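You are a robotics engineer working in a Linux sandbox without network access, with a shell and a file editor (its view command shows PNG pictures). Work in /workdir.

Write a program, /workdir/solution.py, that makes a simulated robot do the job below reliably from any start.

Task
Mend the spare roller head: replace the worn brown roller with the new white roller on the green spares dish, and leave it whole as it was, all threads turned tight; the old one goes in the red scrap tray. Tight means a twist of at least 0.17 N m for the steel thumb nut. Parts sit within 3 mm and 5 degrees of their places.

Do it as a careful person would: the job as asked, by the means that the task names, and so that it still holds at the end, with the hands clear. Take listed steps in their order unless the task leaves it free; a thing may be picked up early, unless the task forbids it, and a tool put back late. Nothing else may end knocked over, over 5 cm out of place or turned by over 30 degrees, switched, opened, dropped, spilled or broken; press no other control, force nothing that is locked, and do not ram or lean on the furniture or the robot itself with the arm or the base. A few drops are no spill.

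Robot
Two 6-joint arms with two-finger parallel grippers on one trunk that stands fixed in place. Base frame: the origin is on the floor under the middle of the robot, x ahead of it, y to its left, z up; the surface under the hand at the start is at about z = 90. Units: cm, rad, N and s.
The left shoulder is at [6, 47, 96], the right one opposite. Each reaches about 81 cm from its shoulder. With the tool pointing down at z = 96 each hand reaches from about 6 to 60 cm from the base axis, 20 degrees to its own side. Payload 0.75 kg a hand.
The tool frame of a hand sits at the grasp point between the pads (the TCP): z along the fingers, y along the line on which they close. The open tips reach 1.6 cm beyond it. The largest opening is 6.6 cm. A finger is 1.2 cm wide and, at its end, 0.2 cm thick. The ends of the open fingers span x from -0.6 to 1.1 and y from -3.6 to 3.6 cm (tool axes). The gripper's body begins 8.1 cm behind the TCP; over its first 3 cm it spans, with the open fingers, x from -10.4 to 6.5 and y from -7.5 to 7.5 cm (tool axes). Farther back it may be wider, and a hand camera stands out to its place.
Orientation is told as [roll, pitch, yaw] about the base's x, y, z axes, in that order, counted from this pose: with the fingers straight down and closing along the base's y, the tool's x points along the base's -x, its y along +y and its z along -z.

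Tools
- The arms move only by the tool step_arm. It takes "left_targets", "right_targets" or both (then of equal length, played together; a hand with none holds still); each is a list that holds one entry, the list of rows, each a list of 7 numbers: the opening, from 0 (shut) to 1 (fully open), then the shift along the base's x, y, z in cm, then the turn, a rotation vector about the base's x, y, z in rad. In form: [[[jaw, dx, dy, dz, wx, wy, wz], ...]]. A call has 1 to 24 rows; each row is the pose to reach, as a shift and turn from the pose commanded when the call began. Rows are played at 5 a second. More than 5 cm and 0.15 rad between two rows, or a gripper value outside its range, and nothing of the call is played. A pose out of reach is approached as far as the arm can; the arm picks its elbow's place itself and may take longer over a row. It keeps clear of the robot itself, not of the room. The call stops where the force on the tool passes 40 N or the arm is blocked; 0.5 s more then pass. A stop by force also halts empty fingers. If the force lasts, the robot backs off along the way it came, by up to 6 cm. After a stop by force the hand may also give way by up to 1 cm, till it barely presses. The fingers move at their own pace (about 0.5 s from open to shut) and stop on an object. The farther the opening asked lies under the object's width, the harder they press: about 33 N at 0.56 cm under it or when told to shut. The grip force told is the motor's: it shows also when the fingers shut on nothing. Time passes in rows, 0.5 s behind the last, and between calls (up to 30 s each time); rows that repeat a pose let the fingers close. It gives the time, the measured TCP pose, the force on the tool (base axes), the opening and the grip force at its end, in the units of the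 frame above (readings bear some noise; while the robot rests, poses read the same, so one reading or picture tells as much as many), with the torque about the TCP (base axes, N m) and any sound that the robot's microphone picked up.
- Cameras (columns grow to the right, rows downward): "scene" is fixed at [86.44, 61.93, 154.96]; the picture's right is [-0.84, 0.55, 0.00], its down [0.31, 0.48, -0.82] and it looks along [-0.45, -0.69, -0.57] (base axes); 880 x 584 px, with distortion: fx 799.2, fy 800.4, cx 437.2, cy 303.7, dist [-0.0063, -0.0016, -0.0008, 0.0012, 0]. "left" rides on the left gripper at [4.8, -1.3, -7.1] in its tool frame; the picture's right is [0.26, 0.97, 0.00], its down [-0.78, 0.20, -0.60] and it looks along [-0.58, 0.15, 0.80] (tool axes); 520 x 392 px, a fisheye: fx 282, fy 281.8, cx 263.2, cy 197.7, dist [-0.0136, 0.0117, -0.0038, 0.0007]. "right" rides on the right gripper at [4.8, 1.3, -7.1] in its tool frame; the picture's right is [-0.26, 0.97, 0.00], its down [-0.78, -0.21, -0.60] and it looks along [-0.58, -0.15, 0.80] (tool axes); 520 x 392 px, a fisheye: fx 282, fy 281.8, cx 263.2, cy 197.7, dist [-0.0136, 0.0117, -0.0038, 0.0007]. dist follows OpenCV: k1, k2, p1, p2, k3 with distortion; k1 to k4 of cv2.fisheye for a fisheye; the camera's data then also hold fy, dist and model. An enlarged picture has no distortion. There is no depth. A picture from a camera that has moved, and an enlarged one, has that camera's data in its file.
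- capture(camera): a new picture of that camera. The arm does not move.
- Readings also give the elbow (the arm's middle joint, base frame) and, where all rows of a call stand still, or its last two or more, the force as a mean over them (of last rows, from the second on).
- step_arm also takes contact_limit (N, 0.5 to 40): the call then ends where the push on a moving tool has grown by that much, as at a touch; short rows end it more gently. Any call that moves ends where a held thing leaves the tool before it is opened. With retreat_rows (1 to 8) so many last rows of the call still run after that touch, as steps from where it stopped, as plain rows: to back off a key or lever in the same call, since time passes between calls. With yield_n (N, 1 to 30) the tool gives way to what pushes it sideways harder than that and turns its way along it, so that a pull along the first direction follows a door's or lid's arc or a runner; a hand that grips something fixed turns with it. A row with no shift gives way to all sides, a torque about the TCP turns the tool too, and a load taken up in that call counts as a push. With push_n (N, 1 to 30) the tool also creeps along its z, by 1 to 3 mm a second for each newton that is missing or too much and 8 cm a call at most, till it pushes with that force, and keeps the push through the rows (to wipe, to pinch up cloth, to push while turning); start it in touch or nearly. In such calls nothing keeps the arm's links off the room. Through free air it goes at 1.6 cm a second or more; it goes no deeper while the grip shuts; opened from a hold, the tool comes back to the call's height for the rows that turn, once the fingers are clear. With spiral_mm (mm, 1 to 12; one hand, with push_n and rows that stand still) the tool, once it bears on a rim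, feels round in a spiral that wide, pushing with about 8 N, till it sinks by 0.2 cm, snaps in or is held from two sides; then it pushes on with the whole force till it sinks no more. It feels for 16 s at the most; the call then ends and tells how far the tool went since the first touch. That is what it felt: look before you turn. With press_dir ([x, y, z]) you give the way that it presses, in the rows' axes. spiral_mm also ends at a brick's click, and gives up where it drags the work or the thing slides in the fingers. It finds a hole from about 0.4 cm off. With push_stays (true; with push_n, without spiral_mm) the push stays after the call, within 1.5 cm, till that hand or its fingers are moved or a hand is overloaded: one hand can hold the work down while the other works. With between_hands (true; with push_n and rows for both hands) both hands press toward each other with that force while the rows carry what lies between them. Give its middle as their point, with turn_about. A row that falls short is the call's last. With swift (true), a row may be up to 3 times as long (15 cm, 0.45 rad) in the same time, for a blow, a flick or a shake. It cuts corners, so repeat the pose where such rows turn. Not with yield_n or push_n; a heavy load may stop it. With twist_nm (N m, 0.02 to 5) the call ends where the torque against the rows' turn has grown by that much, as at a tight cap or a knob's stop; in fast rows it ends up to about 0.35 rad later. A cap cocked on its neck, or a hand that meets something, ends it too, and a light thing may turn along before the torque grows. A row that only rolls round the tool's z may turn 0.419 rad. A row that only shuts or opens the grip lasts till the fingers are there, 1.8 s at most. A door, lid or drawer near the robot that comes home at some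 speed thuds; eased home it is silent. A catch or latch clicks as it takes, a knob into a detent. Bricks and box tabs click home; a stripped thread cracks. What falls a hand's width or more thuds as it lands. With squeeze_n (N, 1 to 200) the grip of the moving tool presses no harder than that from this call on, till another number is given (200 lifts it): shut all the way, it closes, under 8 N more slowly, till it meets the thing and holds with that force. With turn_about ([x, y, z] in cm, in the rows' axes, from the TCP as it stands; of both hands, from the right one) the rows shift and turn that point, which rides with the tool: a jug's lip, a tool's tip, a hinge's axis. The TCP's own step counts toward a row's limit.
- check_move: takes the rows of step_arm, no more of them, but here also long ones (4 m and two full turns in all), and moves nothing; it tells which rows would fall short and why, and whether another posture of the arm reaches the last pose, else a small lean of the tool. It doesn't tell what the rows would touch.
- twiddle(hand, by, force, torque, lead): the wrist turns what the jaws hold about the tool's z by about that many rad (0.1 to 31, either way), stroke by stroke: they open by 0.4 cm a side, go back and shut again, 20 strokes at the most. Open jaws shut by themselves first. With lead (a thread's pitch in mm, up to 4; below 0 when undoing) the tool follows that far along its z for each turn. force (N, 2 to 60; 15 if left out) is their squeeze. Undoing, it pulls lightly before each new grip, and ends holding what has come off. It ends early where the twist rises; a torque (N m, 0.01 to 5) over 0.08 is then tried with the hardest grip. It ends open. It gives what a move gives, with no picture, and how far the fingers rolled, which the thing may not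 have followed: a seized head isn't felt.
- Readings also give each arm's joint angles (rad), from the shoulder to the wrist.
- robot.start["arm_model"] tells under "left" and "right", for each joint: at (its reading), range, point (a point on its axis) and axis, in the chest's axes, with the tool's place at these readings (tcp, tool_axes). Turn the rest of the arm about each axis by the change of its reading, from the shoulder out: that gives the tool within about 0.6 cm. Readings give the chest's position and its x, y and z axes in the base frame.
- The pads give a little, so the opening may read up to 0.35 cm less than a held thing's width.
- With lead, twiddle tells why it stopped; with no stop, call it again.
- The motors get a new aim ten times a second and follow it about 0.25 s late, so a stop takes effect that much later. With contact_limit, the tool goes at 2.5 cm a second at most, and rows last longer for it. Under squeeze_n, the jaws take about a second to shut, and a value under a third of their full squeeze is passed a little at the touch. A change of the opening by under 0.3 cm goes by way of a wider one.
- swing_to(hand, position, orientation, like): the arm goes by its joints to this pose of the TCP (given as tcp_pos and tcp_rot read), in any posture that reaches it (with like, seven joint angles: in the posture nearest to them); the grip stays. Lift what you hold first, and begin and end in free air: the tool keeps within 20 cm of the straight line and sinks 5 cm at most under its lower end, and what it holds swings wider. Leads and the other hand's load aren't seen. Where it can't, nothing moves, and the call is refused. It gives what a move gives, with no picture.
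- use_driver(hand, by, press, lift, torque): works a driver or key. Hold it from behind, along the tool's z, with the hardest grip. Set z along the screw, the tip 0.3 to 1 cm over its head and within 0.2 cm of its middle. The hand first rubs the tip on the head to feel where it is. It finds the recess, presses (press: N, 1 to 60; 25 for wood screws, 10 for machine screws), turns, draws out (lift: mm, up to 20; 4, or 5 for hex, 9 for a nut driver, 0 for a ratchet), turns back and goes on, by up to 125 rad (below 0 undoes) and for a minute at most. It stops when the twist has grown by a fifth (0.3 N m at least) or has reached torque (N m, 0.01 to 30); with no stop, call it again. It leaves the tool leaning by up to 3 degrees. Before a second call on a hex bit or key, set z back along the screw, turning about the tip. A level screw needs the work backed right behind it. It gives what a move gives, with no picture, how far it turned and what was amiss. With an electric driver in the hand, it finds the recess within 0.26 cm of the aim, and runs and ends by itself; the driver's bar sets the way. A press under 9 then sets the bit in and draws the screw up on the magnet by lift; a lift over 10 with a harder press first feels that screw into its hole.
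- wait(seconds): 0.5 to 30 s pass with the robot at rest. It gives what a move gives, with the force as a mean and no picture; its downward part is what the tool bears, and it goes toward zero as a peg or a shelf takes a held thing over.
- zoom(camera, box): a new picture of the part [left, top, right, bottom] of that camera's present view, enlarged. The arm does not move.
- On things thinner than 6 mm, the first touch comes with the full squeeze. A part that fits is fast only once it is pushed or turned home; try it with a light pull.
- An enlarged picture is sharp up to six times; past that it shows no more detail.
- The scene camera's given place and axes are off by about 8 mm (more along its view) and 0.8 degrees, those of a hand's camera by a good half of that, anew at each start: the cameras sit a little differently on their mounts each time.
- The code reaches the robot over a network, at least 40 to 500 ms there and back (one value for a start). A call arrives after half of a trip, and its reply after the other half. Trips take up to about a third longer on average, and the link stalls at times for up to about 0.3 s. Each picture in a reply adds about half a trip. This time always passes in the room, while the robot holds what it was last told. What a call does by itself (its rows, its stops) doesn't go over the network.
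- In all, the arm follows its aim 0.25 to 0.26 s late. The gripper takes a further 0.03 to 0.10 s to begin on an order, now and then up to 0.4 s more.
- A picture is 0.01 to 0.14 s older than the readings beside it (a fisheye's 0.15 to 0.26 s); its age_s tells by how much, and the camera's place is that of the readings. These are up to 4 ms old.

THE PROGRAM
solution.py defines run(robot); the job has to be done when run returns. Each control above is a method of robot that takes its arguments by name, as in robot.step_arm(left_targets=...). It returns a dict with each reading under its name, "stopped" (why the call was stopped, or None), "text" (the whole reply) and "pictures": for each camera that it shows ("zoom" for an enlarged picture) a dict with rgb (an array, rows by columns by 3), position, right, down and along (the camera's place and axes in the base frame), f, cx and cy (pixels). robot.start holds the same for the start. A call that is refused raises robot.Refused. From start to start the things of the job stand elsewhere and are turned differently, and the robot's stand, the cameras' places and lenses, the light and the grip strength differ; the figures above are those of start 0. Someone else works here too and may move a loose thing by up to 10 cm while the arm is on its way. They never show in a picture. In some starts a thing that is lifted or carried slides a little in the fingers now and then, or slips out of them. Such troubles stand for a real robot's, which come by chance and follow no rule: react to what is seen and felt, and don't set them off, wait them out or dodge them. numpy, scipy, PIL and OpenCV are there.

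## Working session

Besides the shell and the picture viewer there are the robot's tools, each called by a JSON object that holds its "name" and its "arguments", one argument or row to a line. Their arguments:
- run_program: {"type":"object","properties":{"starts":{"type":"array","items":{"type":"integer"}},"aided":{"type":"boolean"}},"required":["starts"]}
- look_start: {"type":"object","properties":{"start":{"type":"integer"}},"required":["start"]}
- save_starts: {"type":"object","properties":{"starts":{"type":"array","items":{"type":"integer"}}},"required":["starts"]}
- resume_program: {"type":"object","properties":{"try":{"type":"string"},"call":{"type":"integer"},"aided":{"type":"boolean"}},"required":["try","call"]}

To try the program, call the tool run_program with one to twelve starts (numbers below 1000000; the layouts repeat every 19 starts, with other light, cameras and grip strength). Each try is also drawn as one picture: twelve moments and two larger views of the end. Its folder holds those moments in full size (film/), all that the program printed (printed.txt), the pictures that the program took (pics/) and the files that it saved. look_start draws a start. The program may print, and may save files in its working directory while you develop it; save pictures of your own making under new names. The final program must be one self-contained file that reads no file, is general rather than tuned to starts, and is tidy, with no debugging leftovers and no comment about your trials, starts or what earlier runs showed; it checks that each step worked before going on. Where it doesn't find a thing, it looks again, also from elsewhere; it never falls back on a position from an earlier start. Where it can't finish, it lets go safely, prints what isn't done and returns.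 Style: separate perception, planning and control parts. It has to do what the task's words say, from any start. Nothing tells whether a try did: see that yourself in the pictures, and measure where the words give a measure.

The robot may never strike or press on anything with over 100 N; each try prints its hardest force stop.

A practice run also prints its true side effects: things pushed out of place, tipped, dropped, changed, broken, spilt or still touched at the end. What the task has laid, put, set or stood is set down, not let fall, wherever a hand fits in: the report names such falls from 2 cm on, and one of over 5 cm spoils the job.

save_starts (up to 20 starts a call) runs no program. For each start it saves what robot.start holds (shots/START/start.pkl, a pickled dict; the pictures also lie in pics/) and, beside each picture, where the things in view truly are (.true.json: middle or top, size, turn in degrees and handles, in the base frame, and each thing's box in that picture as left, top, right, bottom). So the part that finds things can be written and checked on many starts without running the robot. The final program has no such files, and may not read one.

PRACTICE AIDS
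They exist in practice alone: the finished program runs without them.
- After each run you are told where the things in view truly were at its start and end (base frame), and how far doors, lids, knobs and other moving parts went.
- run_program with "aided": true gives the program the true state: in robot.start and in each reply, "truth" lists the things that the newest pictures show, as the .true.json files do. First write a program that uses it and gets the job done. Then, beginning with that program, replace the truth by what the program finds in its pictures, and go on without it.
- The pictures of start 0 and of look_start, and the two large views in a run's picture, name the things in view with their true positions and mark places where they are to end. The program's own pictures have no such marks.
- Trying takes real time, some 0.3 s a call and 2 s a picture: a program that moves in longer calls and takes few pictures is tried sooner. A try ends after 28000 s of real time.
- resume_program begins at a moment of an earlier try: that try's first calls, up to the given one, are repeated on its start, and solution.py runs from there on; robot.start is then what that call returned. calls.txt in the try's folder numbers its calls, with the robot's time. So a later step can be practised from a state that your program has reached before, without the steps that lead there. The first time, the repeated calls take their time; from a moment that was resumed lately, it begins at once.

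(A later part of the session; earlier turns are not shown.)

```bash
cd /workdir/dev; cat m38_eye.py m40_plan.py
```

```text
# ======================================================================================
# Perception: what is known of the scene, and how a hand's camera keeps it up to date
# ======================================================================================


class Scene:
    """Poses are in the base frame, as the calibrated arms know it."""

    def __init__(self):
        self.head, self.head_lost, self.head_touched = None, True, False
        self.tray = None
        self.bare = np.zeros(CELLS.shape[:2], bool)
        self.nuts = [Nut(0, STUD_Y), Nut(0, -STUD_Y)]
        self.cover, self.plate = Cover(0, 0), Plate(0, 0)
        self.rollers = [Roller(*pin) for pin in PINS]
        self.worn, self.new = None, Roller(0, 0, seated=False)
        self.new.name, self.new.lost = "new roller", True
        self.parts = [*self.nuts, self.cover, self.plate, *self.rollers, self.new]

    def place_of(self, part):
        return raised(self.head @ part.seat, part.rise) if part.seated else part.place

    def head_solids(self, without=None):
        return head_shape() + [solid for part in self.parts if part.seated and part is not without
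                               for solid in part.shape(*(part.seat[:3, 3] + UP * part.rise))]

    def lying_about(self, without=None):
        return [part for part in self.parts
                if not part.seated and not part.lost and part.place is not None and part is not without]

    def bodies(self, without=None):
        """All that stands on the bench, as (solids, pose)."""
        bodies = [(part.shape(), part.place) for part in self.lying_about(without)]
        if self.tray is not None:
            bodies.append((tray_walls(), self.tray))
        return bodies + [(self.head_solids(without), self.head)]

    def in_tray(self, part):
        if part not in self.lying_about() or self.tray is None:
            return False
        return (np.abs(apply(inverse(self.tray), part.middle(part.place))) < (3.2, 4.2, 2.5)).all()


class Eye:
    """A hand's camera. It takes pictures from where the arm is."""

    def __init__(self, arm, scene):
        self.arm, self.scene = arm, scene

    def hand_in_front(self, margin=0.1):
        arm = self.arm
        load = [(arm.load.shape(), arm.mount @ arm.hold, margin)] if arm.load else []
        return [(finger_shape(arm.opening), arm.mount, margin), *load]

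    def all_in_front(self, without=None):
        """What may hide things, as (solids, pose in the camera's frame, margin)."""
        back = inverse(self.arm.camera)
        bodies = [] if self.scene.head_lost else self.scene.bodies(without)
        return self.hand_in_front(0.15) + [(solids, back @ place, 0.1) for solids, place in bodies]

    def view(self, contrast=1.0):
        """A view of the bench; with a calibrated arm it also goes into the map of bare places."""
        arm, scene = self.arm, self.scene
        view = View(arm.capture(contrast), arm.camera, self.hand_in_front(0.2))
        if arm.calibration.lessons:
            scene.bare = (scene.bare | view.bare) & ~(view.seen & view.vivid)
        return view

    def sight_fingers(self):
        arm = self.arm
        picture = arm.zoom(np.array([0, 0, 10.0]), 6.0)
        return fit_fingers(picture, inverse(picture.place) @ arm.reading)

    def spot_head(self):
        scene = self.scene
        place = find_head(self.view(), scene.head_solids())
        if place is not None:
            scene.head, scene.head_touched = upright(*place[:2, 3], BENCH_Z, yaw_of(place)), True
        return place is not None

    def sight_head(self):
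        """Correct the arm's calibration by the head, or the head's pose if that may have changed."""
        arm, scene = self.arm, self.scene
        fit = fit_head(arm.capture(), scene.head_solids(), inverse(arm.camera) @ scene.head,
                       apply(inverse(scene.head), arm.tool[:3, 3]), self.hand_in_front())
        scene.head_lost = fit is None
        if fit is None:
            raise Setback("the roller head is not where it was")

        def follow():
            seen = arm.camera @ fit.place
            scene.head, scene.head_touched = upright(*seen[:2, 3], BENCH_Z, yaw_of(seen)), False

        error = pose_error(arm.camera @ fit.place, scene.head)
        say('   head sup %.2f %d' % (fit.support, fit.count), error[:3], np.degrees(error[3:]), scene.head_touched)
        moved = scene.head_touched or (arm.calibration.lessons > 2 and np.linalg.norm(error * (1, 1, 0, 0, 0, 15)) > 0.8)
        if moved:
            follow()
        tool = inverse(fit.place) @ arm.mount
        carry, doubt = adjoint(inverse(tool)), fit.covariance + moved * np.diag([4.0, 4.0, 0, 0, 0, 0.02])
        arm.calibration.learn(arm.joints, arm.reading, scene.head @ tool, carry @ doubt @ carry.T)
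        if moved:
            follow()
        return fit.place

    def sight_seat(self, part):
        """Tell whether a part is on its pins or stud, and note how far above its seat."""
        scene, head = self.scene, self.sight_head()
        seat, others = head @ part.seat, self.hand_in_front() + [(scene.head_solids(part), head, 0.0)]
        picture = self.arm.zoom(part.middle(seat), part.radius + 2.0, part.contrast)
        fit = fit_on_seat(picture, part, seat, others)
        say('   seat', part.name, 'sup %.2f' % fit.support, fit.count, as_vector(inverse(seat) @ fit.place))
        if fit.support < 0.4 or not self.has_its_colour(picture, part, fit.place, others):
            return False
        part.seated, part.lost, part.rise = True, False, max((inverse(seat) @ fit.place)[2, 3], 0.0)
        return True

    def sight_worn_roller(self):
        """Tell whether just one of the head's rollers is brown, and note which."""
        scene, head = self.scene, self.sight_head()
        picture = self.arm.zoom(apply(head, UP * PLATE_SEAT), 5.0)
        brown = [roller for roller in scene.rollers if is_brown(colour_of(
            picture, roller, head @ roller.seat, self.hand_in_front() + [(scene.head_solids(roller), head, 0.0)]))]
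        if len(brown) == 1:
            scene.worn = brown[0]
            scene.worn.name, scene.new.seat = "worn roller", scene.worn.seat
        return len(brown) == 1

    def has_its_colour(self, picture, part, place, others):
        colour = colour_of(picture, part, place, others)
        say('   colour', colour)
        return {self.scene.worn: is_brown, self.scene.new: is_white}.get(part, lambda _: True)(colour)

    def examine(self, part, place, doubt):
        """The fit of a part to an enlarged picture of a place, or None if it is not there."""
        arm, others = self.arm, self.all_in_front(part)
        back = inverse(arm.camera)
        picture = arm.zoom(part.middle(back @ place), part.radius + 1.5 + doubt, part.contrast)
        fit = fit_part(picture, part, back @ place, back[:3, 2], doubt, others)
        say('   part', part.name, 'sup %.2f' % fit.support, fit.count, 'tilt %.2f' % tilt_of(place), (arm.camera @ fit.place)[:3, 3], pose_error(arm.camera @ fit.place, place))
        return fit if fit.support > 0.45 and fit.count > 60 and self.has_its_colour(picture, part, fit.place, others) else None

    def note(self, part, fit):
        part.lost = fit is None
        if fit is not None:
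            seen = self.arm.camera @ fit.place
            part.place = levelled(seen) if tilt_of(seen) < 0.1 else seen
        return fit is not None

    def sight_part(self, part):
        return self.note(part, self.examine(part, part.place, 1.2))

    def spot_part(self, part, view):
        """Tell whether a part is anywhere in a view, and note where."""
        view.others, fits = self.all_in_front(part), []
        taken = self.scene.bodies(part)
        for place in likely_places(view, part):
            if room(part.middle(place), taken) > 0.3:
                fits.append(self.examine(part, place, 0.8))
                if fits[-1] and fits[-1].support > 0.7:
                    break
        return self.note(part, best_fit(filter(None, fits)) if any(fits) else None)

    def sight_load(self):
        arm, part = self.arm, self.arm.load
        picture = arm.zoom(part.middle(arm.mount @ arm.hold), part.radius + 1.5, part.contrast)
        fit = fit_load(picture, part, arm.hold, arm.mount, [(finger_shape(arm.opening), arm.mount, 0.08)])
        say('   load', part.name, 'sup %.2f' % fit.support, fit.count, as_vector(inverse(arm.mount @ arm.hold) @ fit.place), arm.opening)
        if fit.support < 0.3:
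            raise Setback(f"the {part.name} does not sit well in the fingers")
        arm.hold = inverse(arm.mount) @ fit.place


# ======================================================================================
# Planning: from where to look, which hand takes a part and how, and where it is put
# ======================================================================================

SAFE_Z = BENCH_Z + 13.2
EASY_ELBOW, NUT_ELBOW, LEAST_ELBOW = 0.62, 0.42, 0.35
MOST_LEAN = 0.8
BENCH_MIDDLE = np.array([40.0, 8.0, BENCH_Z])


def bearing(arm, point):
    """The direction from an arm's shoulder to a point."""
    x, y = (point - arm.kinematics.shoulder)[:2]
    return np.arctan2(y, x)


def outward(arm, point):
    return turn(UP * bearing(arm, point))[:, 0]


def roll_of(arm, tool):
    """How far the wrist is rolled at a pose of the tool."""
    return wrap(np.arctan2(-tool[0, 1], tool[1, 1]) - bearing(arm, tool[:3, 3]))


def lean_for(arm, points, elbow=EASY_ELBOW, beyond=0.0):
    """How far the fingers must point outward, to be `beyond` short of some points with the elbow so bent."""
    length, reach = arm.kinematics.hand_length + beyond, arm.kinematics.span * np.cos(elbow / 2)
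    offset = points - arm.shoulder
    distance = np.linalg.norm(offset, axis=-1)
    share = (distance ** 2 + length ** 2 - reach ** 2) / (2 * length * distance)
    return np.maximum(np.arcsin(offset[..., 2] / distance) + np.arcsin(share.clip(-1, 1)), 0)


def leaning(arm, tool, lean):
    """A pose of the tool tipped about its origin, the fingers away from the shoulder."""
    return shifted(tool, np.r_[0, 0, 0, lean * np.cross(outward(arm, tool[:3, 3]), UP)])


def lean_lacking(arm, tool, elbow):
    needed = lean_for(arm, tool[:3, 3], elbow)
    wrist = apply(tool, -UP * arm.kinematics.hand_length)
    if np.linalg.norm(wrist - arm.shoulder) < arm.kinematics.span * np.cos(elbow / 2):
        return 0.0
    return max(needed - np.arctan2(tool[:3, 2] @ outward(arm, tool[:3, 3]), -tool[2, 2]), 0.0)


def within_reach(arm, tool, elbow=NUT_ELBOW):
    return leaning(arm, tool, lean_lacking(arm, tool, elbow))


def overhead(arm, tool):
    """The pose above a pose at which the hand and its load clear all things."""
    return within_reach(arm, raised(tool, max(SAFE_Z - tool[2, 3], 0)), 0.5)


def hand_pose(arm, point, lean=0.0, tool_point=(0, 0, 0), yaw=None):
    """The fingers down with `tool_point` at `point`; without a yaw, the wrist is not rolled."""
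    yaw = bearing(arm, point) if yaw is None else yaw
    return leaning(arm, pose(point, turn(UP * yaw) @ TOOL_DOWN), lean) @ inverse(pose(tool_point))


def viewpoint(arm, point, distance, ahead=0.0, yaw=None):
    """A pose of the tool from which its camera sees a point, `distance` along the fingers and `ahead` of them."""
    lean = lean_for(arm, point - ahead * outward(arm, point), beyond=distance)
    return overhead(arm, hand_pose(arm, point, min(lean, MOST_LEAN), (-ahead, 0, distance), yaw))


def lookouts(arm, middle):
    """Poses from which the bench is seen, first around a point and then farther along."""
    offsets = ((0, 0), (0, 15), (10, 10), (10, -10), (0, -15), (-4, -28), (8, -28), (8, 30), (-4, 30), (-9, 0))
    points = [np.array([middle[0] + x, middle[1] + y, BENCH_Z]) for x, y in offsets]
    return [viewpoint(arm, point, 22, yaw=0.3 * bearing(arm, point)) for point in points
            if lean_for(arm, point, beyond=22) < MOST_LEAN and np.linalg.norm((point - arm.shoulder)[:2]) > 24]


def rest_pose(arm):
    return pose((26, 0.7 * arm.kinematics.shoulder[1], BENCH_Z + 25), TOOL_DOWN)


def backdrops(arm, view):
    """Poses at which the camera sees the fingers against bare bench."""
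    score = share_near(view.bare, 7) - lean_for(arm, CELLS)
    return [viewpoint(arm, point, 13, ahead=7) for point in peaks(score, 0.2, 7, 4)]


def cheapest(options, quick_cost, slow_cost):
    """The least sum of two costs, and its option; the slow cost is worked out only while it can matter."""
    best = np.inf, None
    for cost, option in sorted(((quick_cost(option), option) for option in options), key=lambda item: item[0]):
        if cost >= best[0]:
            break
        best = min(best, (cost + slow_cost(option), option), key=lambda item: item[0])
    return best


def strain(arm, tool, elbow):
    """A cost for a pose of the tool: a stretched arm, a leaning hand, a wrist rolled or bent far."""
    lean, roll = np.arccos(-tool[2, 2].clip(-1, 1)), abs(roll_of(arm, tool))
    inward = -tool[:3, 2] @ outward(arm, tool[:3, 3])
    excess = lean_lacking(arm, tool, elbow) + max(inward - 0.25, 0) + max(roll - 2.5, 0) + max(lean - 0.9, 0)
    return 30 * excess + lean + 0.15 * roll


def crowding(tool, opening, bodies):
    """A cost for a pose of the tool at which the hand comes close to the bench or to some bodies."""
    outline = hand_outline(opening)
    points, wanted = apply(tool, outline), np.minimum(0.9 - 0.25 * outline[:, 2], 1.4)
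    space = np.minimum(room(points, bodies), points[:, 2] - BENCH_Z + 0.3)
    return 2 * max((wanted - space).max(), 0) + 20 * max(-space.min(), 0)


class Goal:
    """A place that a part is to reach, a cost for it, and how far above it the hand must still be steady."""

    def __init__(self, place, cost=0.0, rise=1.0):
        self.place, self.cost, self.rise = place, cost, rise


def elbow_for(part):
    return NUT_ELBOW if isinstance(part, Nut) else EASY_ELBOW


def opening_for(width):
    return min(width + 1.8, FULL_OPENING)


def seat_goals(scene, part):
    """The part on its seat: turned as it was, or else as its symmetry allows."""
    step = part.turn_period or np.pi / 12
    return [Goal(scene.head @ part.seat @ upright(0, 0, 0, yaw), 2.0 * bool(part.turn_period and yaw),
                 part.entry_z + 0.3 - part.seat_z) for yaw in np.arange(0, 2 * np.pi - 0.01, step)]


def rest_goals(arm, part, point, tilts=(0,)):
    """The part put down at a point, as upright as may be; if it lies, then with its top towards the arm."""
    goals = []
    for tilt in {*tilts, *np.negative(tilts)}:
        for stance in turned(part.stance(tilt), 2 * np.pi, np.pi / 12):
            away = max(stance[:3, 2] @ outward(arm, point), 0)
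            goals.append(Goal(pose(point) @ stance, 3 * abs(tilt) + away))
    return goals


def plan_release(arm, bodies, part, hold, opening, goals):
    """The cost of the best goal for a part that is held so, and that goal."""
    back = inverse(hold)
    return cheapest(goals, lambda goal: goal.cost + strain(arm, raised(goal.place @ back, goal.rise), elbow_for(part)),
                    lambda goal: crowding(goal.place @ back, opening, bodies))


def grip_of(part, place):
    return part.top_grip if tilt_of(place) < 0.4 else part.side_grip


def plan_grasp(arm, scene, part, goals):
    """The pose in the tool's frame at which to hold a part, so that it can be taken and brought to a goal."""
    place, bodies = scene.place_of(part), scene.bodies(part)
    (height, width), axis = grip_of(part, place), place[:3, 2]
    yaws, leans = np.arange(24) * np.pi / 12, np.arange(0, MOST_LEAN, 0.04)
    if isinstance(part, Cover):
        yaws = yaw_of(place) + np.array([-0.5, 0.5]) * np.pi
    elif np.hypot(*axis[:2]) > 0.39:
        yaws = np.arctan2(axis[1], axis[0]) + np.array([0, np.pi])
    if tilt_of(place) > 0.4:
        leans = np.linspace(-MOST_LEAN, MOST_LEAN, 9)
    point = apply(place, UP * height)
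    tools = [pose(point, turn(UP * yaw) @ turn((0, -lean, 0)) @ TOOL_DOWN) @ pose(-PAD) for yaw in yaws for lean in leans]
    rise = part.entry_z + 0.5 - part.seat_z if part.seated else 1.0

    def cost_here(tool):
        askew = np.arccos(np.clip(-tool[:3, 2] @ axis, -1, 1)) if tilt_of(place) > 0.4 else 0
        return strain(arm, raised(tool, rise), elbow_for(part)) + 4 * askew

    def cost_further(tool):
        there = plan_release(arm, bodies, part, inverse(tool) @ place, opening_for(width), goals)[0] if goals else 0
        return crowding(tool, opening_for(width), bodies) + there

    cost, tool = cheapest(tools, cost_here, cost_further)
    say('   grasp', part.name, arm.side, 'cost %.2f roll %.2f lean %.2f crowd %.2f' % (cost, roll_of(arm, tool), np.arccos(-tool[2, 2]), crowding(tool, opening_for(width), bodies)))
    if crowding(tool, opening_for(width), bodies) > 8 or strain(arm, tool, LEAST_ELBOW) > 4:
        raise Setback(f"the hand cannot get at the {part.name}")
    return inverse(tool) @ place


def spot_costs(scene, part):
    """For each cell, a cost for putting a part down there: it wants bare bench and room on all sides."""
    covered = 1 - share_near(scene.bare, part.radius + 1.5)
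    space = room(CELLS + UP * 0.5, scene.bodies(part)) - part.radius
    return 20 * covered + np.maximum(3.5 - space, 0) ** 2 + 2 * (1 - share_near(scene.bare, part.radius + 6))


def best_spot(costs):
    say('   spot cost %.2f' % costs.min(), CELLS[np.unravel_index(costs.argmin(), costs.shape)])
    if costs.min() > 12:
        raise Setback("there is no free place on the bench")
    return CELLS[np.unravel_index(costs.argmin(), costs.shape)]


def parking_spot(arm, scene, part, near):
    stretch = lean_for(arm, CELLS + UP * 3, 0.9) + np.maximum(32 - distance_to(arm.shoulder), 0) / 20
    return best_spot(spot_costs(scene, part) + 0.06 * distance_to(near) + 6 * stretch)


def effort(arm, *points):
    """How hard it is for an arm to work at some points; one that has not worked yet counts a little more."""
    return max(lean_for(arm, point + UP * 2) for point in points) + 0.15 * (not arm.calibration.lessons)


def plan_carry(arms, scene, part, goal):
    """The arm that brings a part to a point; and, if it cannot well fetch it, the spot where the other leaves it."""
    start = part.middle(scene.place_of(part))
    direct = min(arms, key=lambda arm: effort(arm, start, goal))
    first, second = (min(arms, key=lambda arm: effort(arm, point)) for point in (start, goal))
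    if first is not second and effort(direct, start, goal) > 0.5:
        leans = np.maximum(lean_for(first, CELLS + UP * 3), lean_for(second, CELLS + UP * 3))
        costs = spot_costs(scene, part) + 10 * leans
        if costs.min() < 10 * effort(direct, start, goal):
            return second, best_spot(costs)
    return direct, None
```

```bash
cd /workdir/dev; cat m50_arm.py
```

```text
# ======================================================================================
# Control: one arm, with its calibration and a servo that allows for joint friction
# ======================================================================================

SHOULDER, ELBOW = 1, 2
FINE_JOINTS = [1, 3, 4, 5]
MOST_ROWS, ROLL_STEP = 24, 0.41
FULL_SQUEEZE = 200


class Setback(Exception):
    """A step did not work as planned."""


class Kinematics:
    def __init__(self, model, chest):
        self.moving = [i for i, (low, high) in enumerate(model["range"]) if high > low]
        self.home = np.array(model["at"])[self.moving]
        self.limits = np.array(model["range"])[self.moving]
        self.points = apply(chest, np.array(model["point"])[self.moving])
        self.axes = unit(np.array(model["axis"])[self.moving] @ chest[:3, :3].T)
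        self.tool = chest @ pose(model["tcp"], Rotation.from_matrix(np.transpose(model["tool_axes"])).as_matrix())
        self.shoulder = self.points[SHOULDER]
        self.hand_length = np.linalg.norm(self.tool[:3, 3] - self.points[4])
        self.span = (np.linalg.norm(self.points[ELBOW] - self.shoulder)
                     + np.linalg.norm(self.points[4] - self.points[ELBOW]))

    def forward(self, joints):
        """The tool's pose and its Jacobian."""
        chain, points, axes = np.eye(4), [], []
        for point, axis, rotation in zip(self.points, self.axes, turn(self.axes * (joints - self.home)[:, None])):
            points.append(apply(chain, point))
            axes.append(chain[:3, :3] @ axis)
            chain = chain @ pose(point - rotation @ point, rotation)
        tool = chain @ self.tool
        return tool, np.c_[np.cross(axes, tool[:3, 3] - np.array(points)), axes].T

    def solve(self, target, joints, rounds=30):
        """Joint angles near the given ones that bring the tool to a pose, or as close as they can."""
        scale = np.array([1, 1, 1, 20, 20, 20.0])
        for _ in range(rounds):
            tool, jacobian = self.forward(joints)
            error, jacobian = pose_error(target, tool) * scale, jacobian * scale[:, None]
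            if np.abs(error).max() < 1e-3:
                break
            step = np.linalg.solve(jacobian.T @ jacobian + 0.1 * np.eye(6), jacobian.T @ error)
            joints = (joints + step / max(1, np.abs(step).max() / 0.3)).clip(*self.limits.T)
        return joints


class Calibration:
    """Where the tool truly is for a reading: joint offsets, a shift of the base and of the tool."""

    SPREAD = np.r_[0.01, 0.01, 0.01, 0.04, 0.04, 0.04, 1.0, 1.0, 0.4, 0.005, 0.005, 0.02,
                   0.05, 0.05, 0.08, 0.003, 0.003, 0.003]
    NOISE = np.diag(np.r_[[0.03] * 3, [0.002] * 3] ** 2)

    def __init__(self, kinematics):
        self.kinematics = kinematics
        self.state, self.covariance, self.lessons = np.zeros(18), np.diag(self.SPREAD ** 2), 0

    def correct(self, joints, reading, state=None):
        state = self.state if state is None else state
        bent = self.kinematics.forward(joints + state[:6])[0] @ inverse(self.kinematics.forward(joints)[0])
        return nudge(state[6:12]) @ bent @ reading @ nudge(state[12:])

    def slope(self, joints, reading):
        back = inverse(self.correct(joints, reading))
        return np.array([as_vector(back @ self.correct(joints, reading, self.state + 1e-5 * axis)) * 1e5
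                         for axis in np.eye(18)]).T

    def learn(self, joints, reading, seen, covariance):
        self.covariance = self.covariance + np.diag((0.03 * self.SPREAD) ** 2)
        slope = self.slope(joints, reading)
        gain = self.covariance @ slope.T @ np.linalg.inv(slope @ self.covariance @ slope.T + covariance + self.NOISE)
        self.state = self.state + gain @ as_vector(inverse(self.correct(joints, reading)) @ seen)
        self.covariance = (np.eye(18) - gain @ slope) @ self.covariance
        self.lessons += 1


class Link:
    """The robot, and its latest readings."""

    def __init__(self, robot):
        self.robot, self.readings = robot, robot.start

    def call(self, name, **arguments):
        try:
            reply = getattr(self.robot, name)(**arguments)
        except self.robot.Refused as refusal:
            raise Setback(f"{name} was refused: {refusal}") from refusal
        if "left_tcp_pos" in reply:
            self.readings = reply
        return reply


class Friction:
    """A joint moves once its command leads it by `sag` plus or minus `play`; both are learnt on the way."""

    NOISE = np.array([0.0015, 0.002, 0.001, 0.0015, 0.002, 0.004])
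    STRETCH_NOISE = np.array([0, 0.0009, 0.0018, 0, 0.0009, 0])
    DRIFT = np.array([0.002, 0.015, 0.015, 0.002, 0.004, 0.002])
    MOST_SAG = np.array([0.01, 0.04, 0.03, 0.01, 0.02, 0.01])

    def __init__(self):
        self.sag, self.play = np.zeros(6), np.array([0.0045, 0.012, 0.009, 0.0015, 0.002, 0.002])
        self.covariance = np.array([np.diag([sag, 0.4 * play]) ** 2 for sag, play in zip(self.DRIFT + 0.003, self.play)])

    def lead(self, direction):
        return self.sag + direction * self.play

    def learn(self, lead, moved, direction, elbow):
        noise = self.NOISE + self.STRETCH_NOISE / np.sin(elbow / 2)
        self.covariance[:, 0, 0] += self.DRIFT ** 2 * (np.abs(moved[1:5]).sum() + 0.002)
        for joint in np.flatnonzero((moved * direction > 0.004) & (np.abs(direction) > 0.9)):
            slope, covariance = np.array([1, direction[joint]]), self.covariance[joint]
            gain = covariance @ slope / (slope @ covariance @ slope + noise[joint] ** 2)
            step = gain * np.clip((lead - self.lead(direction))[joint], -0.02, 0.02)
            self.sag[joint] += step[0]
            self.play[joint] = max(self.play[joint] + step[1], 0.0005)
            self.covariance[joint] = covariance - np.outer(gain, slope) @ covariance
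        slack = self.play + 2 * noise
        self.sag = self.sag.clip(lead - slack, lead + slack).clip(-self.MOST_SAG, self.MOST_SAG)


class Arm:
    """`aim` is the commanded pose, `reading` the measured one and `tool` the calibrated one.

    `mount` is the tool's pose in its camera's frame; `hold` is the pose of the `load` in the tool's frame.
    """

    def __init__(self, link, side):
        start = link.robot.start
        self.link, self.side = link, side
        chest = pose(start["chest position"], np.transpose(start["chest axes"]))
        self.kinematics = Kinematics(start["arm_model"][side], chest)
        self.calibration, self.friction = Calibration(self.kinematics), Friction()
        self.aim, self.aim_known, self.jaw = self.reading, False, FULL_OPENING
        self.lens = Picture(start["pictures"][side])
        self.mount = inverse(self.lens.place) @ self.reading
        self.load = self.hold = None

    def value(self, name):
        return np.array(self.link.readings[f"{self.side}_{name}"], float)

    @property
    def joints(self):
        return self.value("joint angles")[self.kinematics.moving]

    @property
    def reading(self):
        return pose(self.value("tcp_pos"), Rotation.from_euler("xyz", self.value("tcp_rot")).as_matrix() @ TOOL_DOWN)

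    @property
    def opening(self):
        return float(self.value("gripper_width"))

    @property
    def tool(self):
        return self.calibration.correct(self.joints, self.reading)

    @property
    def camera(self):
        return self.tool @ inverse(self.mount)

    @property
    def shoulder(self):
        return apply(nudge(self.calibration.state[6:12]), self.kinematics.shoulder)

    def reading_at(self, joints):
        return self.kinematics.forward(joints)[0] @ inverse(self.kinematics.forward(self.joints)[0]) @ self.reading

    def joints_at(self, reading, near=None):
        model = reading @ inverse(self.reading) @ self.kinematics.forward(self.joints)[0]
        return self.kinematics.solve(model, self.joints if near is None else near)

    def joints_for(self, target, near=None):
        """The joint angles, as they would read, at which the tool truly has a pose."""
        joints = self.joints if near is None else near
        for _ in range(3):
            reading = self.reading_at(joints)
            joints = self.joints_at(target @ inverse(self.calibration.correct(joints, reading)) @ reading, joints)
        return joints

    def capture(self, contrast=1.0):
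        return Picture(self.link.call("capture", camera=self.side)["pictures"][self.side], contrast)

    def zoom(self, point, radius, contrast=1.0):
        """An enlarged picture of a ball around a point, which is given in the camera's frame."""
        lens = self.lens
        half = np.clip(lens.focal[0] * radius / np.linalg.norm(point), 45, 150)
        middle = lens.project(np.asarray(point)).clip(half, np.array([lens.width, lens.height]) - half)
        box = [int(v) for v in (*(middle - half), *(middle + half))]
        return Picture(self.link.call("zoom", camera=self.side, box=box)["pictures"]["zoom"], contrast)

    def swing(self, target):
        """Go by the joints to a pose as read, which also makes the commanded pose known."""
        angles = Rotation.from_matrix(target[:3, :3] @ TOOL_DOWN).as_euler("xyz")
        self.link.call("swing_to", hand=self.side, position=target[:3, 3].tolist(), orientation=angles.tolist(),
                       like=self.value("joint angles").tolist())
        self.aim, self.aim_known = target, True

    def send(self, aims, jaws=None, **options):
        """Play commanded poses as rows; tell why the call was stopped, if it was."""
        jaws = [self.jaw] * len(aims) if jaws is None else jaws
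        rows = [[min(jaw / FULL_OPENING, 1.0), *pose_error(aim, self.aim).tolist()] for jaw, aim in zip(jaws, aims)]
        for before, row in zip(rows, rows[1:]):
            if np.linalg.norm(np.subtract(row[4:], before[4:])) > np.pi:
                row[4:] = (row[4:] - 2 * np.pi * unit(np.array(row[4:]))).tolist()
        lead = pose_error(self.aim, self.reading)
        stopped = self.link.call("step_arm", **{f"{self.side}_targets": [rows]}, **options)["stopped"]
        self.aim, self.jaw = aims[-1], jaws[-1]
        if stopped:
            self.aim, self.aim_known = shifted(self.reading, lead), False
        return stopped

    def move(self, aims, jaws=None, **options):
        """Like `send`, for rows that nothing should stop."""
        stopped = self.send(aims, jaws, **options)
        if stopped:
            raise Setback(f"the {self.side} arm was {stopped}")

    def shut(self):
        self.move([self.aim], [0.0], squeeze_n=FULL_SQUEEZE)

    def release(self, opening):
        """Take the strain off the joints, then open."""
        rest = self.aim_for(np.zeros(6))
        self.send([rest] * 3, [self.jaw, self.jaw, opening])

    def travel(self, *targets, pace=3.5, free=True):
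        """Go straight from pose to pose at `pace` cm a row; `free` tells that nothing is touched on the way."""
        aims, goal = [self.aim], self.joints
        for target in targets:
            before, goal = goal, self.joints_for(target, goal)
            course = pose_error(self.reading_at(goal), self.reading_at(before))
            direction = np.tanh(np.linalg.lstsq(self.kinematics.forward(goal)[1], course, rcond=None)[0] / 0.008)
            start = aims[-1]
            step = pose_error(self.reading_at(goal + self.friction.lead(direction)), start)
            count = int(max(np.linalg.norm(step[:3]) / pace, np.linalg.norm(step[3:]) / 0.13)) + 1
            aims += [shifted(start, step * k / count) for k in [*range(1, count + 1), count]]
        for first in range(1, len(aims), MOST_ROWS):
            self.move(aims[first:first + MOST_ROWS])
        if free:
            self.learn_friction(before, direction)

    def learn_friction(self, before, direction):
        self.friction.learn(self.joints_at(self.aim) - self.joints, self.joints - before, direction, self.joints[ELBOW])

    def command_for(self, change):
        """The command that turns some joints by small angles, and leaves the others in the middle of their play."""
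        return self.joints + change + self.friction.lead(np.tanh(change / 0.003))

    def aim_for(self, change):
        return self.reading_at(self.command_for(change))

    def steer(self, change, free=True):
        before, start, end = self.joints, self.aim, self.aim_for(change)
        step = pose_error(end, start)
        count = int(max(np.linalg.norm(step[:3]) / 0.7, np.linalg.norm(step[3:]) / 0.1)) + 1
        # The robot ignores an aim that is very close to the last one; a slight roll makes it count.
        self.move([shifted(start, step * k / count) for k in range(1, count)] + [end @ upright(0, 0, 0, 0.015), end])
        if free:
            self.learn_friction(before, np.tanh(change / 0.003))

    def fine_change(self, shift, point=PAD, yaw=0.0):
        """The turn of shoulder and wrist alone that shifts a point of the tool and yaws it."""
        tool, jacobian = self.kinematics.forward(self.joints)
        jacobian[:3] += np.cross(jacobian[3:].T, tool[:3, :3] @ point).T
        change = np.zeros(6)
        change[FINE_JOINTS] = np.linalg.solve(jacobian[np.ix_([0, 1, 2, 5], FINE_JOINTS)], [*shift, yaw])
        return change

    def correction(self, target, point):
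        """The turn of the joints towards a pose. Small errors are left to shoulder and wrist: the rest stay stuck."""
        error = pose_error(target @ pose(point), self.tool @ pose(point))
        if np.linalg.norm(error[:2]) > 0.4 or np.linalg.norm(error[3:5]) > 0.025:
            return self.joints_for(target) - self.joints
        return self.fine_change(0.8 * error[:3] * (1, 1, abs(error[2]) > 0.07), point, error[5])

    def settle(self, target, point=PAD, across=0.12, height=0.12, yaw=0.03, tries=5):
        """Bring a point of the tool to where a pose puts it."""
        for attempt in range(tries + 1):
            error = pose_error(target @ pose(point), self.tool @ pose(point))
            left = np.abs([np.linalg.norm(error[:2]), error[2], np.linalg.norm(error[3:5]), error[5]])
            say('      s',error[:3],np.degrees(error[3:]),'j2 %.2f'%self.joints[2],self.friction.sag[1:3]*1e3,self.friction.play[1:3]*1e3)
            if attempt and left[:2].max() > 1.5:
                raise Setback(f"the {self.side} arm does not get to its aim")
            if attempt == tries or (left < (across, height, 0.035, yaw)).all():
                return
            self.steer(self.correction(target, point))

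    def press(self, point, depth):
        """Command a point of the tool down by `depth`; return how far it went."""
        before = apply(self.tool, point)[2]
        self.steer(self.fine_change(-UP * depth, point), free=False)
        return before - apply(self.tool, point)[2]

    def feel_around(self, point, goal, radius):
        """Press a point of the tool towards a goal below it while the wrist draws a spiral around that goal."""
        base = self.joints + self.friction.lead(np.eye(6)[SHOULDER])
        shift = goal - apply(self.tool, point)
        share = np.sqrt(np.arange(1, 17) / 16)
        turns = radius * share * np.exp(5j * np.pi * share)
        offsets = np.r_[0, 0, turns, turns[-1] * np.array([0.6j, -0.4, -0.2j, 0])]
        shifts = [shift * (1, 1, 0.5)] + [shift + (z.real, z.imag, 0) for z in offsets]
        self.move([self.reading_at(base + self.fine_change(step, point)) for step in shifts])

    def rolled(self, command, angle, step=ROLL_STEP):
        """Aims that roll the wrist on from commanded joint angles, anticlockwise from above, about the pads."""
        count = int(abs(angle) / step) + 1
        start, aims = apply(self.reading_at(command), PAD), []
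        for k in range(1, count + 1):
            joints = command + np.eye(6)[5] * angle * k / count
            drift = apply(self.reading_at(joints), PAD) - start
            aims.append(self.reading_at(joints - self.fine_change(drift)))
        return aims
```

```bash
cd /workdir/dev; cat m60_hand.py
```

```text
# ======================================================================================
# Control: one hand's work with the parts
# ======================================================================================

NUT_PITCH, THREAD_LENGTH = 0.1, 0.6
WRIST_RANGE = 2.8
STROKE_RISE = NUT_PITCH * WRIST_RANGE / np.pi
LIGHT_SQUEEZE = 14
SEATING_TWIST, TIGHTENING_TWIST = 0.12, 0.27


class Hand:
    def __init__(self, link, side, scene):
        self.arm, self.scene = Arm(link, side), scene
        self.eye = Eye(self.arm, scene)
        self.resting = False

    # ---- moving and looking ----

    def go(self, target):
        """Up, across and down."""
        arm, self.resting = self.arm, False
        if not arm.aim_known:
            if arm.tool[2, 3] < SAFE_Z:
                arm.travel(overhead(arm, arm.tool), pace=1.5, free=False)
            arm.swing(arm.aim)
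        error, route = pose_error(target, arm.tool), [target]
        if np.linalg.norm(error[:2]) > 1.5 or np.linalg.norm(error[3:]) > 0.5:
            if target[2, 3] < SAFE_Z - 0.3:
                route.insert(0, overhead(arm, target))
            if abs(roll_of(arm, target) - arm.joints[5]) > 2.8:
                route.insert(0, overhead(arm, hand_pose(arm, (arm.tool + target)[:3, 3] / 2)))
            if arm.tool[2, 3] < SAFE_Z - 0.5:
                route.insert(0, overhead(arm, arm.tool))
        arm.travel(*route)
        self.check_load()

    def check_load(self):
        arm = self.arm
        if arm.load and arm.opening < 0.8:
            raise Setback(f"the {arm.load.name} slipped out of the fingers")

    def rest(self):
        arm = self.arm
        if not self.resting:
            if arm.tool[2, 3] < SAFE_Z + 5:
                self.go(within_reach(arm, raised(arm.tool, SAFE_Z + 6 - arm.tool[2, 3])))
            arm.swing(rest_pose(arm))
            self.resting = True

    def look_from(self, target):
        if not self.arm.load:
            self.arm.jaw = FULL_OPENING
        self.go(target)

    def look_at_head(self, yaw=0.0):
        """Go where the camera sees the whole head."""
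        middle = apply(self.scene.head, UP * BLOCK_TOP)
        self.look_from(viewpoint(self.arm, middle, 13, 3.5, 0.6 * bearing(self.arm, middle) + yaw))

    def calibrate(self):
        """Find out how the camera sits on the hand, and then how the arm's readings err."""
        arm, fits = self.arm, []
        side = self.scene.head[:3, 3] * (1, 0, 1) + (2, 0.55 * arm.shoulder[1], 0)
        self.look_from(viewpoint(arm, side, 22, yaw=0.0))
        for target in backdrops(arm, self.eye.view()):
            self.look_from(target)
            fits.append(self.eye.sight_fingers())
            say('mount', arm.side, fits[-1].support, as_vector(inverse(arm.mount) @ fits[-1].place))
            if fits[-1].support > 0.92:
                break
        if not fits or best_fit(fits).support < 0.75:
            raise Setback(f"the {arm.side} camera does not make out the fingers")
        arm.mount = best_fit(fits).place
        for yaw in (0.4, 0.0):
            self.look_at_head(yaw)
            self.eye.sight_head()

    # ---- taking and putting ----

    def take(self, part, goals=()):
        """Pick a part up, in a way that suits one of some goals."""
        arm, scene = self.arm, self.scene
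        hold, width = plan_grasp(arm, scene, part, goals), grip_of(part, scene.place_of(part))[1]
        arm.jaw, above = opening_for(width), part.height + 0.8
        for _ in range(3):
            expected = scene.place_of(part) @ inverse(hold)
            self.go(within_reach(arm, raised(expected, above)))
            if part.seated:
                self.eye.sight_head()
            elif not self.eye.sight_part(part):
                raise Setback(f"the {part.name} is not where it was")
            target = scene.place_of(part) @ inverse(hold)
            if np.linalg.norm((target - expected)[:3, 3]) < 0.7:
                break
        arm.settle(within_reach(arm, raised(target, above - 0.4), LEAST_ELBOW), across=0.3, height=0.8, tries=2)
        scene.head_touched |= part.seated
        arm.travel(target, pace=1.0)
        arm.settle(target, across=0.15)
        arm.shut()
        say('   gripped', part.name, arm.opening, arm.value('grasp_force'))
        if abs(arm.opening - width + 0.1) > 0.3:
            part.lost = True
            raise Setback(f"the fingers missed the {part.name}")
        if not self.lift(part):
            raise Setback(f"the {part.name} does not lift")

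    def lift(self, part):
        """Raise the gripped part clear of its pins or stud; if it is held back, let go and tell so."""
        arm, start, place = self.arm, self.arm.tool, self.scene.place_of(part)
        rise, was_seated = BENCH_Z + part.entry_z + 0.8 - place[2, 3] if part.seated else 1.0, part.seated
        arm.load, arm.hold, part.seated, part.place = part, inverse(start) @ place, False, None
        if isinstance(part, Cover):
            arm.hold[1, 3] = 0
        while arm.tool[2, 3] - start[2, 3] < rise - 0.4:
            before = arm.tool[2, 3]
            step = min(before - start[2, 3] + 1.4, rise + 0.3)
            arm.travel(within_reach(arm, raised(start, step), LEAST_ELBOW), pace=0.5, free=False)
            say('   lifted', (arm.tool - start)[:3, 3], 'of %.2f' % rise, arm.value('contact_force'), arm.opening)
            self.check_load()
            if arm.tool[2, 3] < min(before + 0.3, start[2, 3] + rise - 0.4):
                arm.travel(start, pace=0.5, free=False)
                arm.load, part.seated, part.place = None, was_seated, place
                arm.release(opening_for(arm.opening))
                return False
        part.rise = 0.0
        self.eye.sight_load()
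        return True

    def load_place(self):
        return self.arm.tool @ self.arm.hold

    def choose(self, goals):
        """The place, of some goals, that suits the way the load is held."""
        arm = self.arm
        cost, goal = plan_release(arm, self.scene.bodies(arm.load), arm.load, arm.hold, opening_for(arm.opening), goals)
        say('   release cost %.2f roll %.2f tilt %.2f' % (cost, roll_of(arm, goal.place @ inverse(arm.hold)), tilt_of(goal.place)))
        return goal.place

    def tool_for(self, place, height=0.0):
        """The tool's pose that holds the load at some height above a place."""
        return within_reach(self.arm, raised(place, height) @ inverse(self.arm.hold), LEAST_ELBOW)

    def bear_down(self):
        """Lower the load until it stands on something."""
        for _ in range(7):
            went = self.arm.press(self.arm.hold[:3, 3], 0.6)
            say('   went %.2f' % went)
            self.check_load()
            if went < 0.2:
                return
        raise Setback(f"nothing bears the {self.arm.load.name}")

    def let_go(self):
        arm, part, seen = self.arm, self.arm.load, self.load_place()
        arm.load, part.place = None, levelled(seen) if tilt_of(seen) < 0.3 else seen
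        arm.release(min(arm.opening + 1.3, FULL_OPENING))
        arm.travel(within_reach(arm, raised(arm.tool, part.height + 1.0)), pace=1.0)

    def set_down(self, point):
        arm, part = self.arm, self.arm.load
        place = self.choose(rest_goals(arm, part, point, part.tilts))
        self.go(self.tool_for(place, 3.0))
        self.eye.sight_load()
        arm.travel(self.tool_for(place, 0.3), pace=0.8)
        self.bear_down()
        say('   down', pose_error(self.load_place(), place))
        if self.load_place()[2, 3] > place[2, 3] + 0.7:
            self.scene.bare &= distance_to(point) > 2
            raise Setback(f"something is under the {part.name}")
        self.let_go()

    def park(self):
        """Put the load down on a free place of the bench nearby."""
        arm, scene, near = self.arm, self.scene, self.arm.tool[:3, 3]
        spot = parking_spot(arm, scene, arm.load, near)
        self.go(overhead(arm, hand_pose(arm, spot)))
        self.eye.view()
        self.set_down(parking_spot(arm, scene, arm.load, near))

    def slip_on(self):
        """Find the pins or studs with the load's holes."""
        arm, scene, part = self.arm, self.scene, self.arm.load
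        on_head = inverse(scene.head) @ raised(self.choose(seat_goals(scene, part)), part.entry_z - part.seat_z)
        for attempt in range(6):
            if attempt % 2 == 0:
                self.go(self.tool_for(scene.head @ on_head, 1.2))
                self.eye.sight_head()
                self.eye.sight_load()
            entry, point = scene.head @ on_head, arm.hold[:3, 3]
            scene.head_touched = True
            arm.settle(self.tool_for(entry, 0.3), point, across=0.08, height=0.15, yaw=0.008)
            say('   hover', as_vector(inverse(entry) @ self.load_place()))
            arm.feel_around(point, entry[:3, 3] - UP * 0.4, 0.3 + 0.04 * attempt)
            say('   felt ', as_vector(inverse(entry) @ self.load_place()))
            self.check_load()
            if self.load_place()[2, 3] < entry[2, 3] - 0.2:
                return
            arm.steer(arm.fine_change(UP * 0.4, point), free=False)
        raise Setback(f"the {part.name} does not go on")

    def gap(self):
        return self.load_place()[2, 3] - BENCH_Z - self.arm.load.seat_z

    def fit_on(self):
        """Put the load on its pins or studs, and all the way down."""
        arm, part = self.arm, self.arm.load
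        self.slip_on()
        for _ in range(5):
            point, gap = arm.hold[:3, 3], self.gap()
            say('   gap %.2f' % gap, arm.value('contact_force'))
            if gap < 0.15:
                break
            arm.travel(raised(arm.tool, -min(gap, 1.0)), pace=0.4, free=False)
            if self.gap() > max(gap - 0.4, 0.15):
                arm.feel_around(point, apply(arm.tool, point) - UP * 0.5, 0.35)
        self.bear_down()
        self.eye.sight_load()
        say('   gap %.2f' % self.gap())
        if self.gap() > 0.3:
            raise Setback(f"the {part.name} does not go all the way down")
        self.let_go()
        part.seated = True

    # ---- thumb nuts ----

    def nut_pose(self, nut, higher=0.0):
        """The tool on a nut's axis, leaning no more than the arm needs."""
        seat = (self.scene.head @ nut.seat)[:3, 3]
        lean = lean_for(self.arm, seat + UP * (nut.entry_z - nut.seat_z + nut.top_grip[0] + PAD[2]), NUT_ELBOW)
        return hand_pose(self.arm, seat + UP * (nut.rise + nut.top_grip[0] + 0.5 * lean + higher), lean, PAD)

    def look_at_nut(self, nut):
        self.arm.jaw = opening_for(nut.top_grip[1])
        self.go(within_reach(self.arm, self.nut_pose(nut, 2.3)))
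        if not self.eye.sight_seat(nut):
            nut.seated, nut.lost, nut.place = False, True, self.scene.head @ nut.seat
            raise Setback("a thumb nut is not on its stud")

    def reach_for_nut(self, nut, higher=0.0):
        self.look_at_nut(nut)
        self.arm.settle(within_reach(self.arm, self.nut_pose(nut, 1.9), LEAST_ELBOW), across=0.3, height=0.8, tries=2)
        self.scene.head_touched = True
        self.arm.travel(self.nut_pose(nut, higher), pace=1.0)
        self.arm.settle(self.nut_pose(nut, higher), across=0.15)

    def as_rolled(self, target):
        """A pose turned about the pads' middle to where the wrist is rolled now."""
        return target @ pose(PAD) @ upright(0, 0, 0, yaw_of(inverse(target) @ self.arm.tool)) @ pose(-PAD)

    def wind_back(self, nut, wrist):
        """Open, and roll the wrist to an angle while the tool comes back onto the nut's axis."""
        arm, target = self.arm, self.nut_pose(nut)
        rest, command = arm.aim_for(np.zeros(6)), arm.command_for(arm.correction(self.as_rolled(target), PAD))
        aims = [rest, rest, rest, arm.reading_at(command), *arm.rolled(command, wrist - arm.joints[5])]
        arm.move(aims, [arm.jaw] + [4.4] * (len(aims) - 1))
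        arm.settle(self.as_rolled(target), across=0.2, height=0.22, yaw=1.0, tries=3)

    def stroke(self, nut, angle, bias, squeeze, twist=None, step=ROLL_STEP):
        """Grip a nut and roll the wrist, pulling up by `bias`; tell whether the twist rose to the one given."""
        arm = self.arm
        command = arm.command_for(np.zeros(6)) + arm.fine_change(UP * bias)
        arm.move([arm.aim, arm.reading_at(command)], [0.0, 0.0], squeeze_n=squeeze)
        if abs(arm.opening - nut.top_grip[1]) > 0.4:
            raise Setback("the fingers missed a thumb nut")
        before, limit = arm.joints[5], {"twist_nm": twist} if twist else {}
        say('   grip', pose_error(arm.tool @ pose(PAD), self.nut_pose(nut) @ pose(PAD))[:3], arm.opening, arm.value('torque'))
        stopped = arm.send(arm.rolled(command, angle, step), **limit)
        say('   stroke %.2f' % (arm.joints[5] - before), pose_error(arm.tool @ pose(PAD), self.nut_pose(nut) @ pose(PAD))[:3], arm.opening, arm.value('contact_force'), arm.value('torque'), stopped and stopped[:100])
        nut.rise = np.clip(nut.rise + NUT_PITCH * (arm.joints[5] - before) / (2 * np.pi), 0, THREAD_LENGTH)
        if stopped and not (twist and "torque" in stopped):
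            raise Setback(f"the {arm.side} arm was {stopped}")
        return bool(stopped)

    def unscrew(self, nut):
        """Undo a nut until it lifts off its stud."""
        arm = self.arm
        self.reach_for_nut(nut)
        for count in range(12):
            self.wind_back(nut, -WRIST_RANGE)
            if count == 0:
                self.stroke(nut, 0.6, 0.0, FULL_SQUEEZE)
            self.stroke(nut, WRIST_RANGE - arm.joints[5], 0.1 if nut.rise < 0.35 else -0.2, LIGHT_SQUEEZE)
            if nut.rise >= THREAD_LENGTH:
                self.wind_back(nut, 0.0)
                arm.shut()
                if self.lift(nut):
                    return
        raise Setback("a thumb nut does not come off")

    def start_thread(self):
        """Put the nut in the fingers on its stud and give it its first turn."""
        arm, nut = self.arm, self.arm.load
        self.slip_on()
        arm.press(arm.hold[:3, 3], 0.4)
        say('   on stud %.2f' % self.gap())
        arm.load, nut.seated, nut.rise = None, True, THREAD_LENGTH
        self.stroke(nut, -WRIST_RANGE - arm.joints[5], -0.6, LIGHT_SQUEEZE)
        self.wind_back(nut, 0.0)

    def run_down(self, nut):
        """Turn a nut until it resists; tell whether it does."""
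        self.reach_for_nut(nut)
        for _ in range(int(nut.rise / STROKE_RISE) + 4):
            self.wind_back(nut, WRIST_RANGE)
            if self.stroke(nut, -2 * WRIST_RANGE, -0.2, LIGHT_SQUEEZE, SEATING_TWIST):
                self.arm.release(opening_for(nut.top_grip[1]))
                return True
        self.wind_back(nut, 0.0)
        return False

    def tighten(self, nut):
        """Turn a seated nut with the hardest grip; tell whether the twist rose far enough."""
        self.reach_for_nut(nut, 0.05)
        tight = self.stroke(nut, -1.0, 0.0, FULL_SQUEEZE, TIGHTENING_TWIST, 0.08)
        self.arm.release(opening_for(nut.top_grip[1]))
        return tight
```

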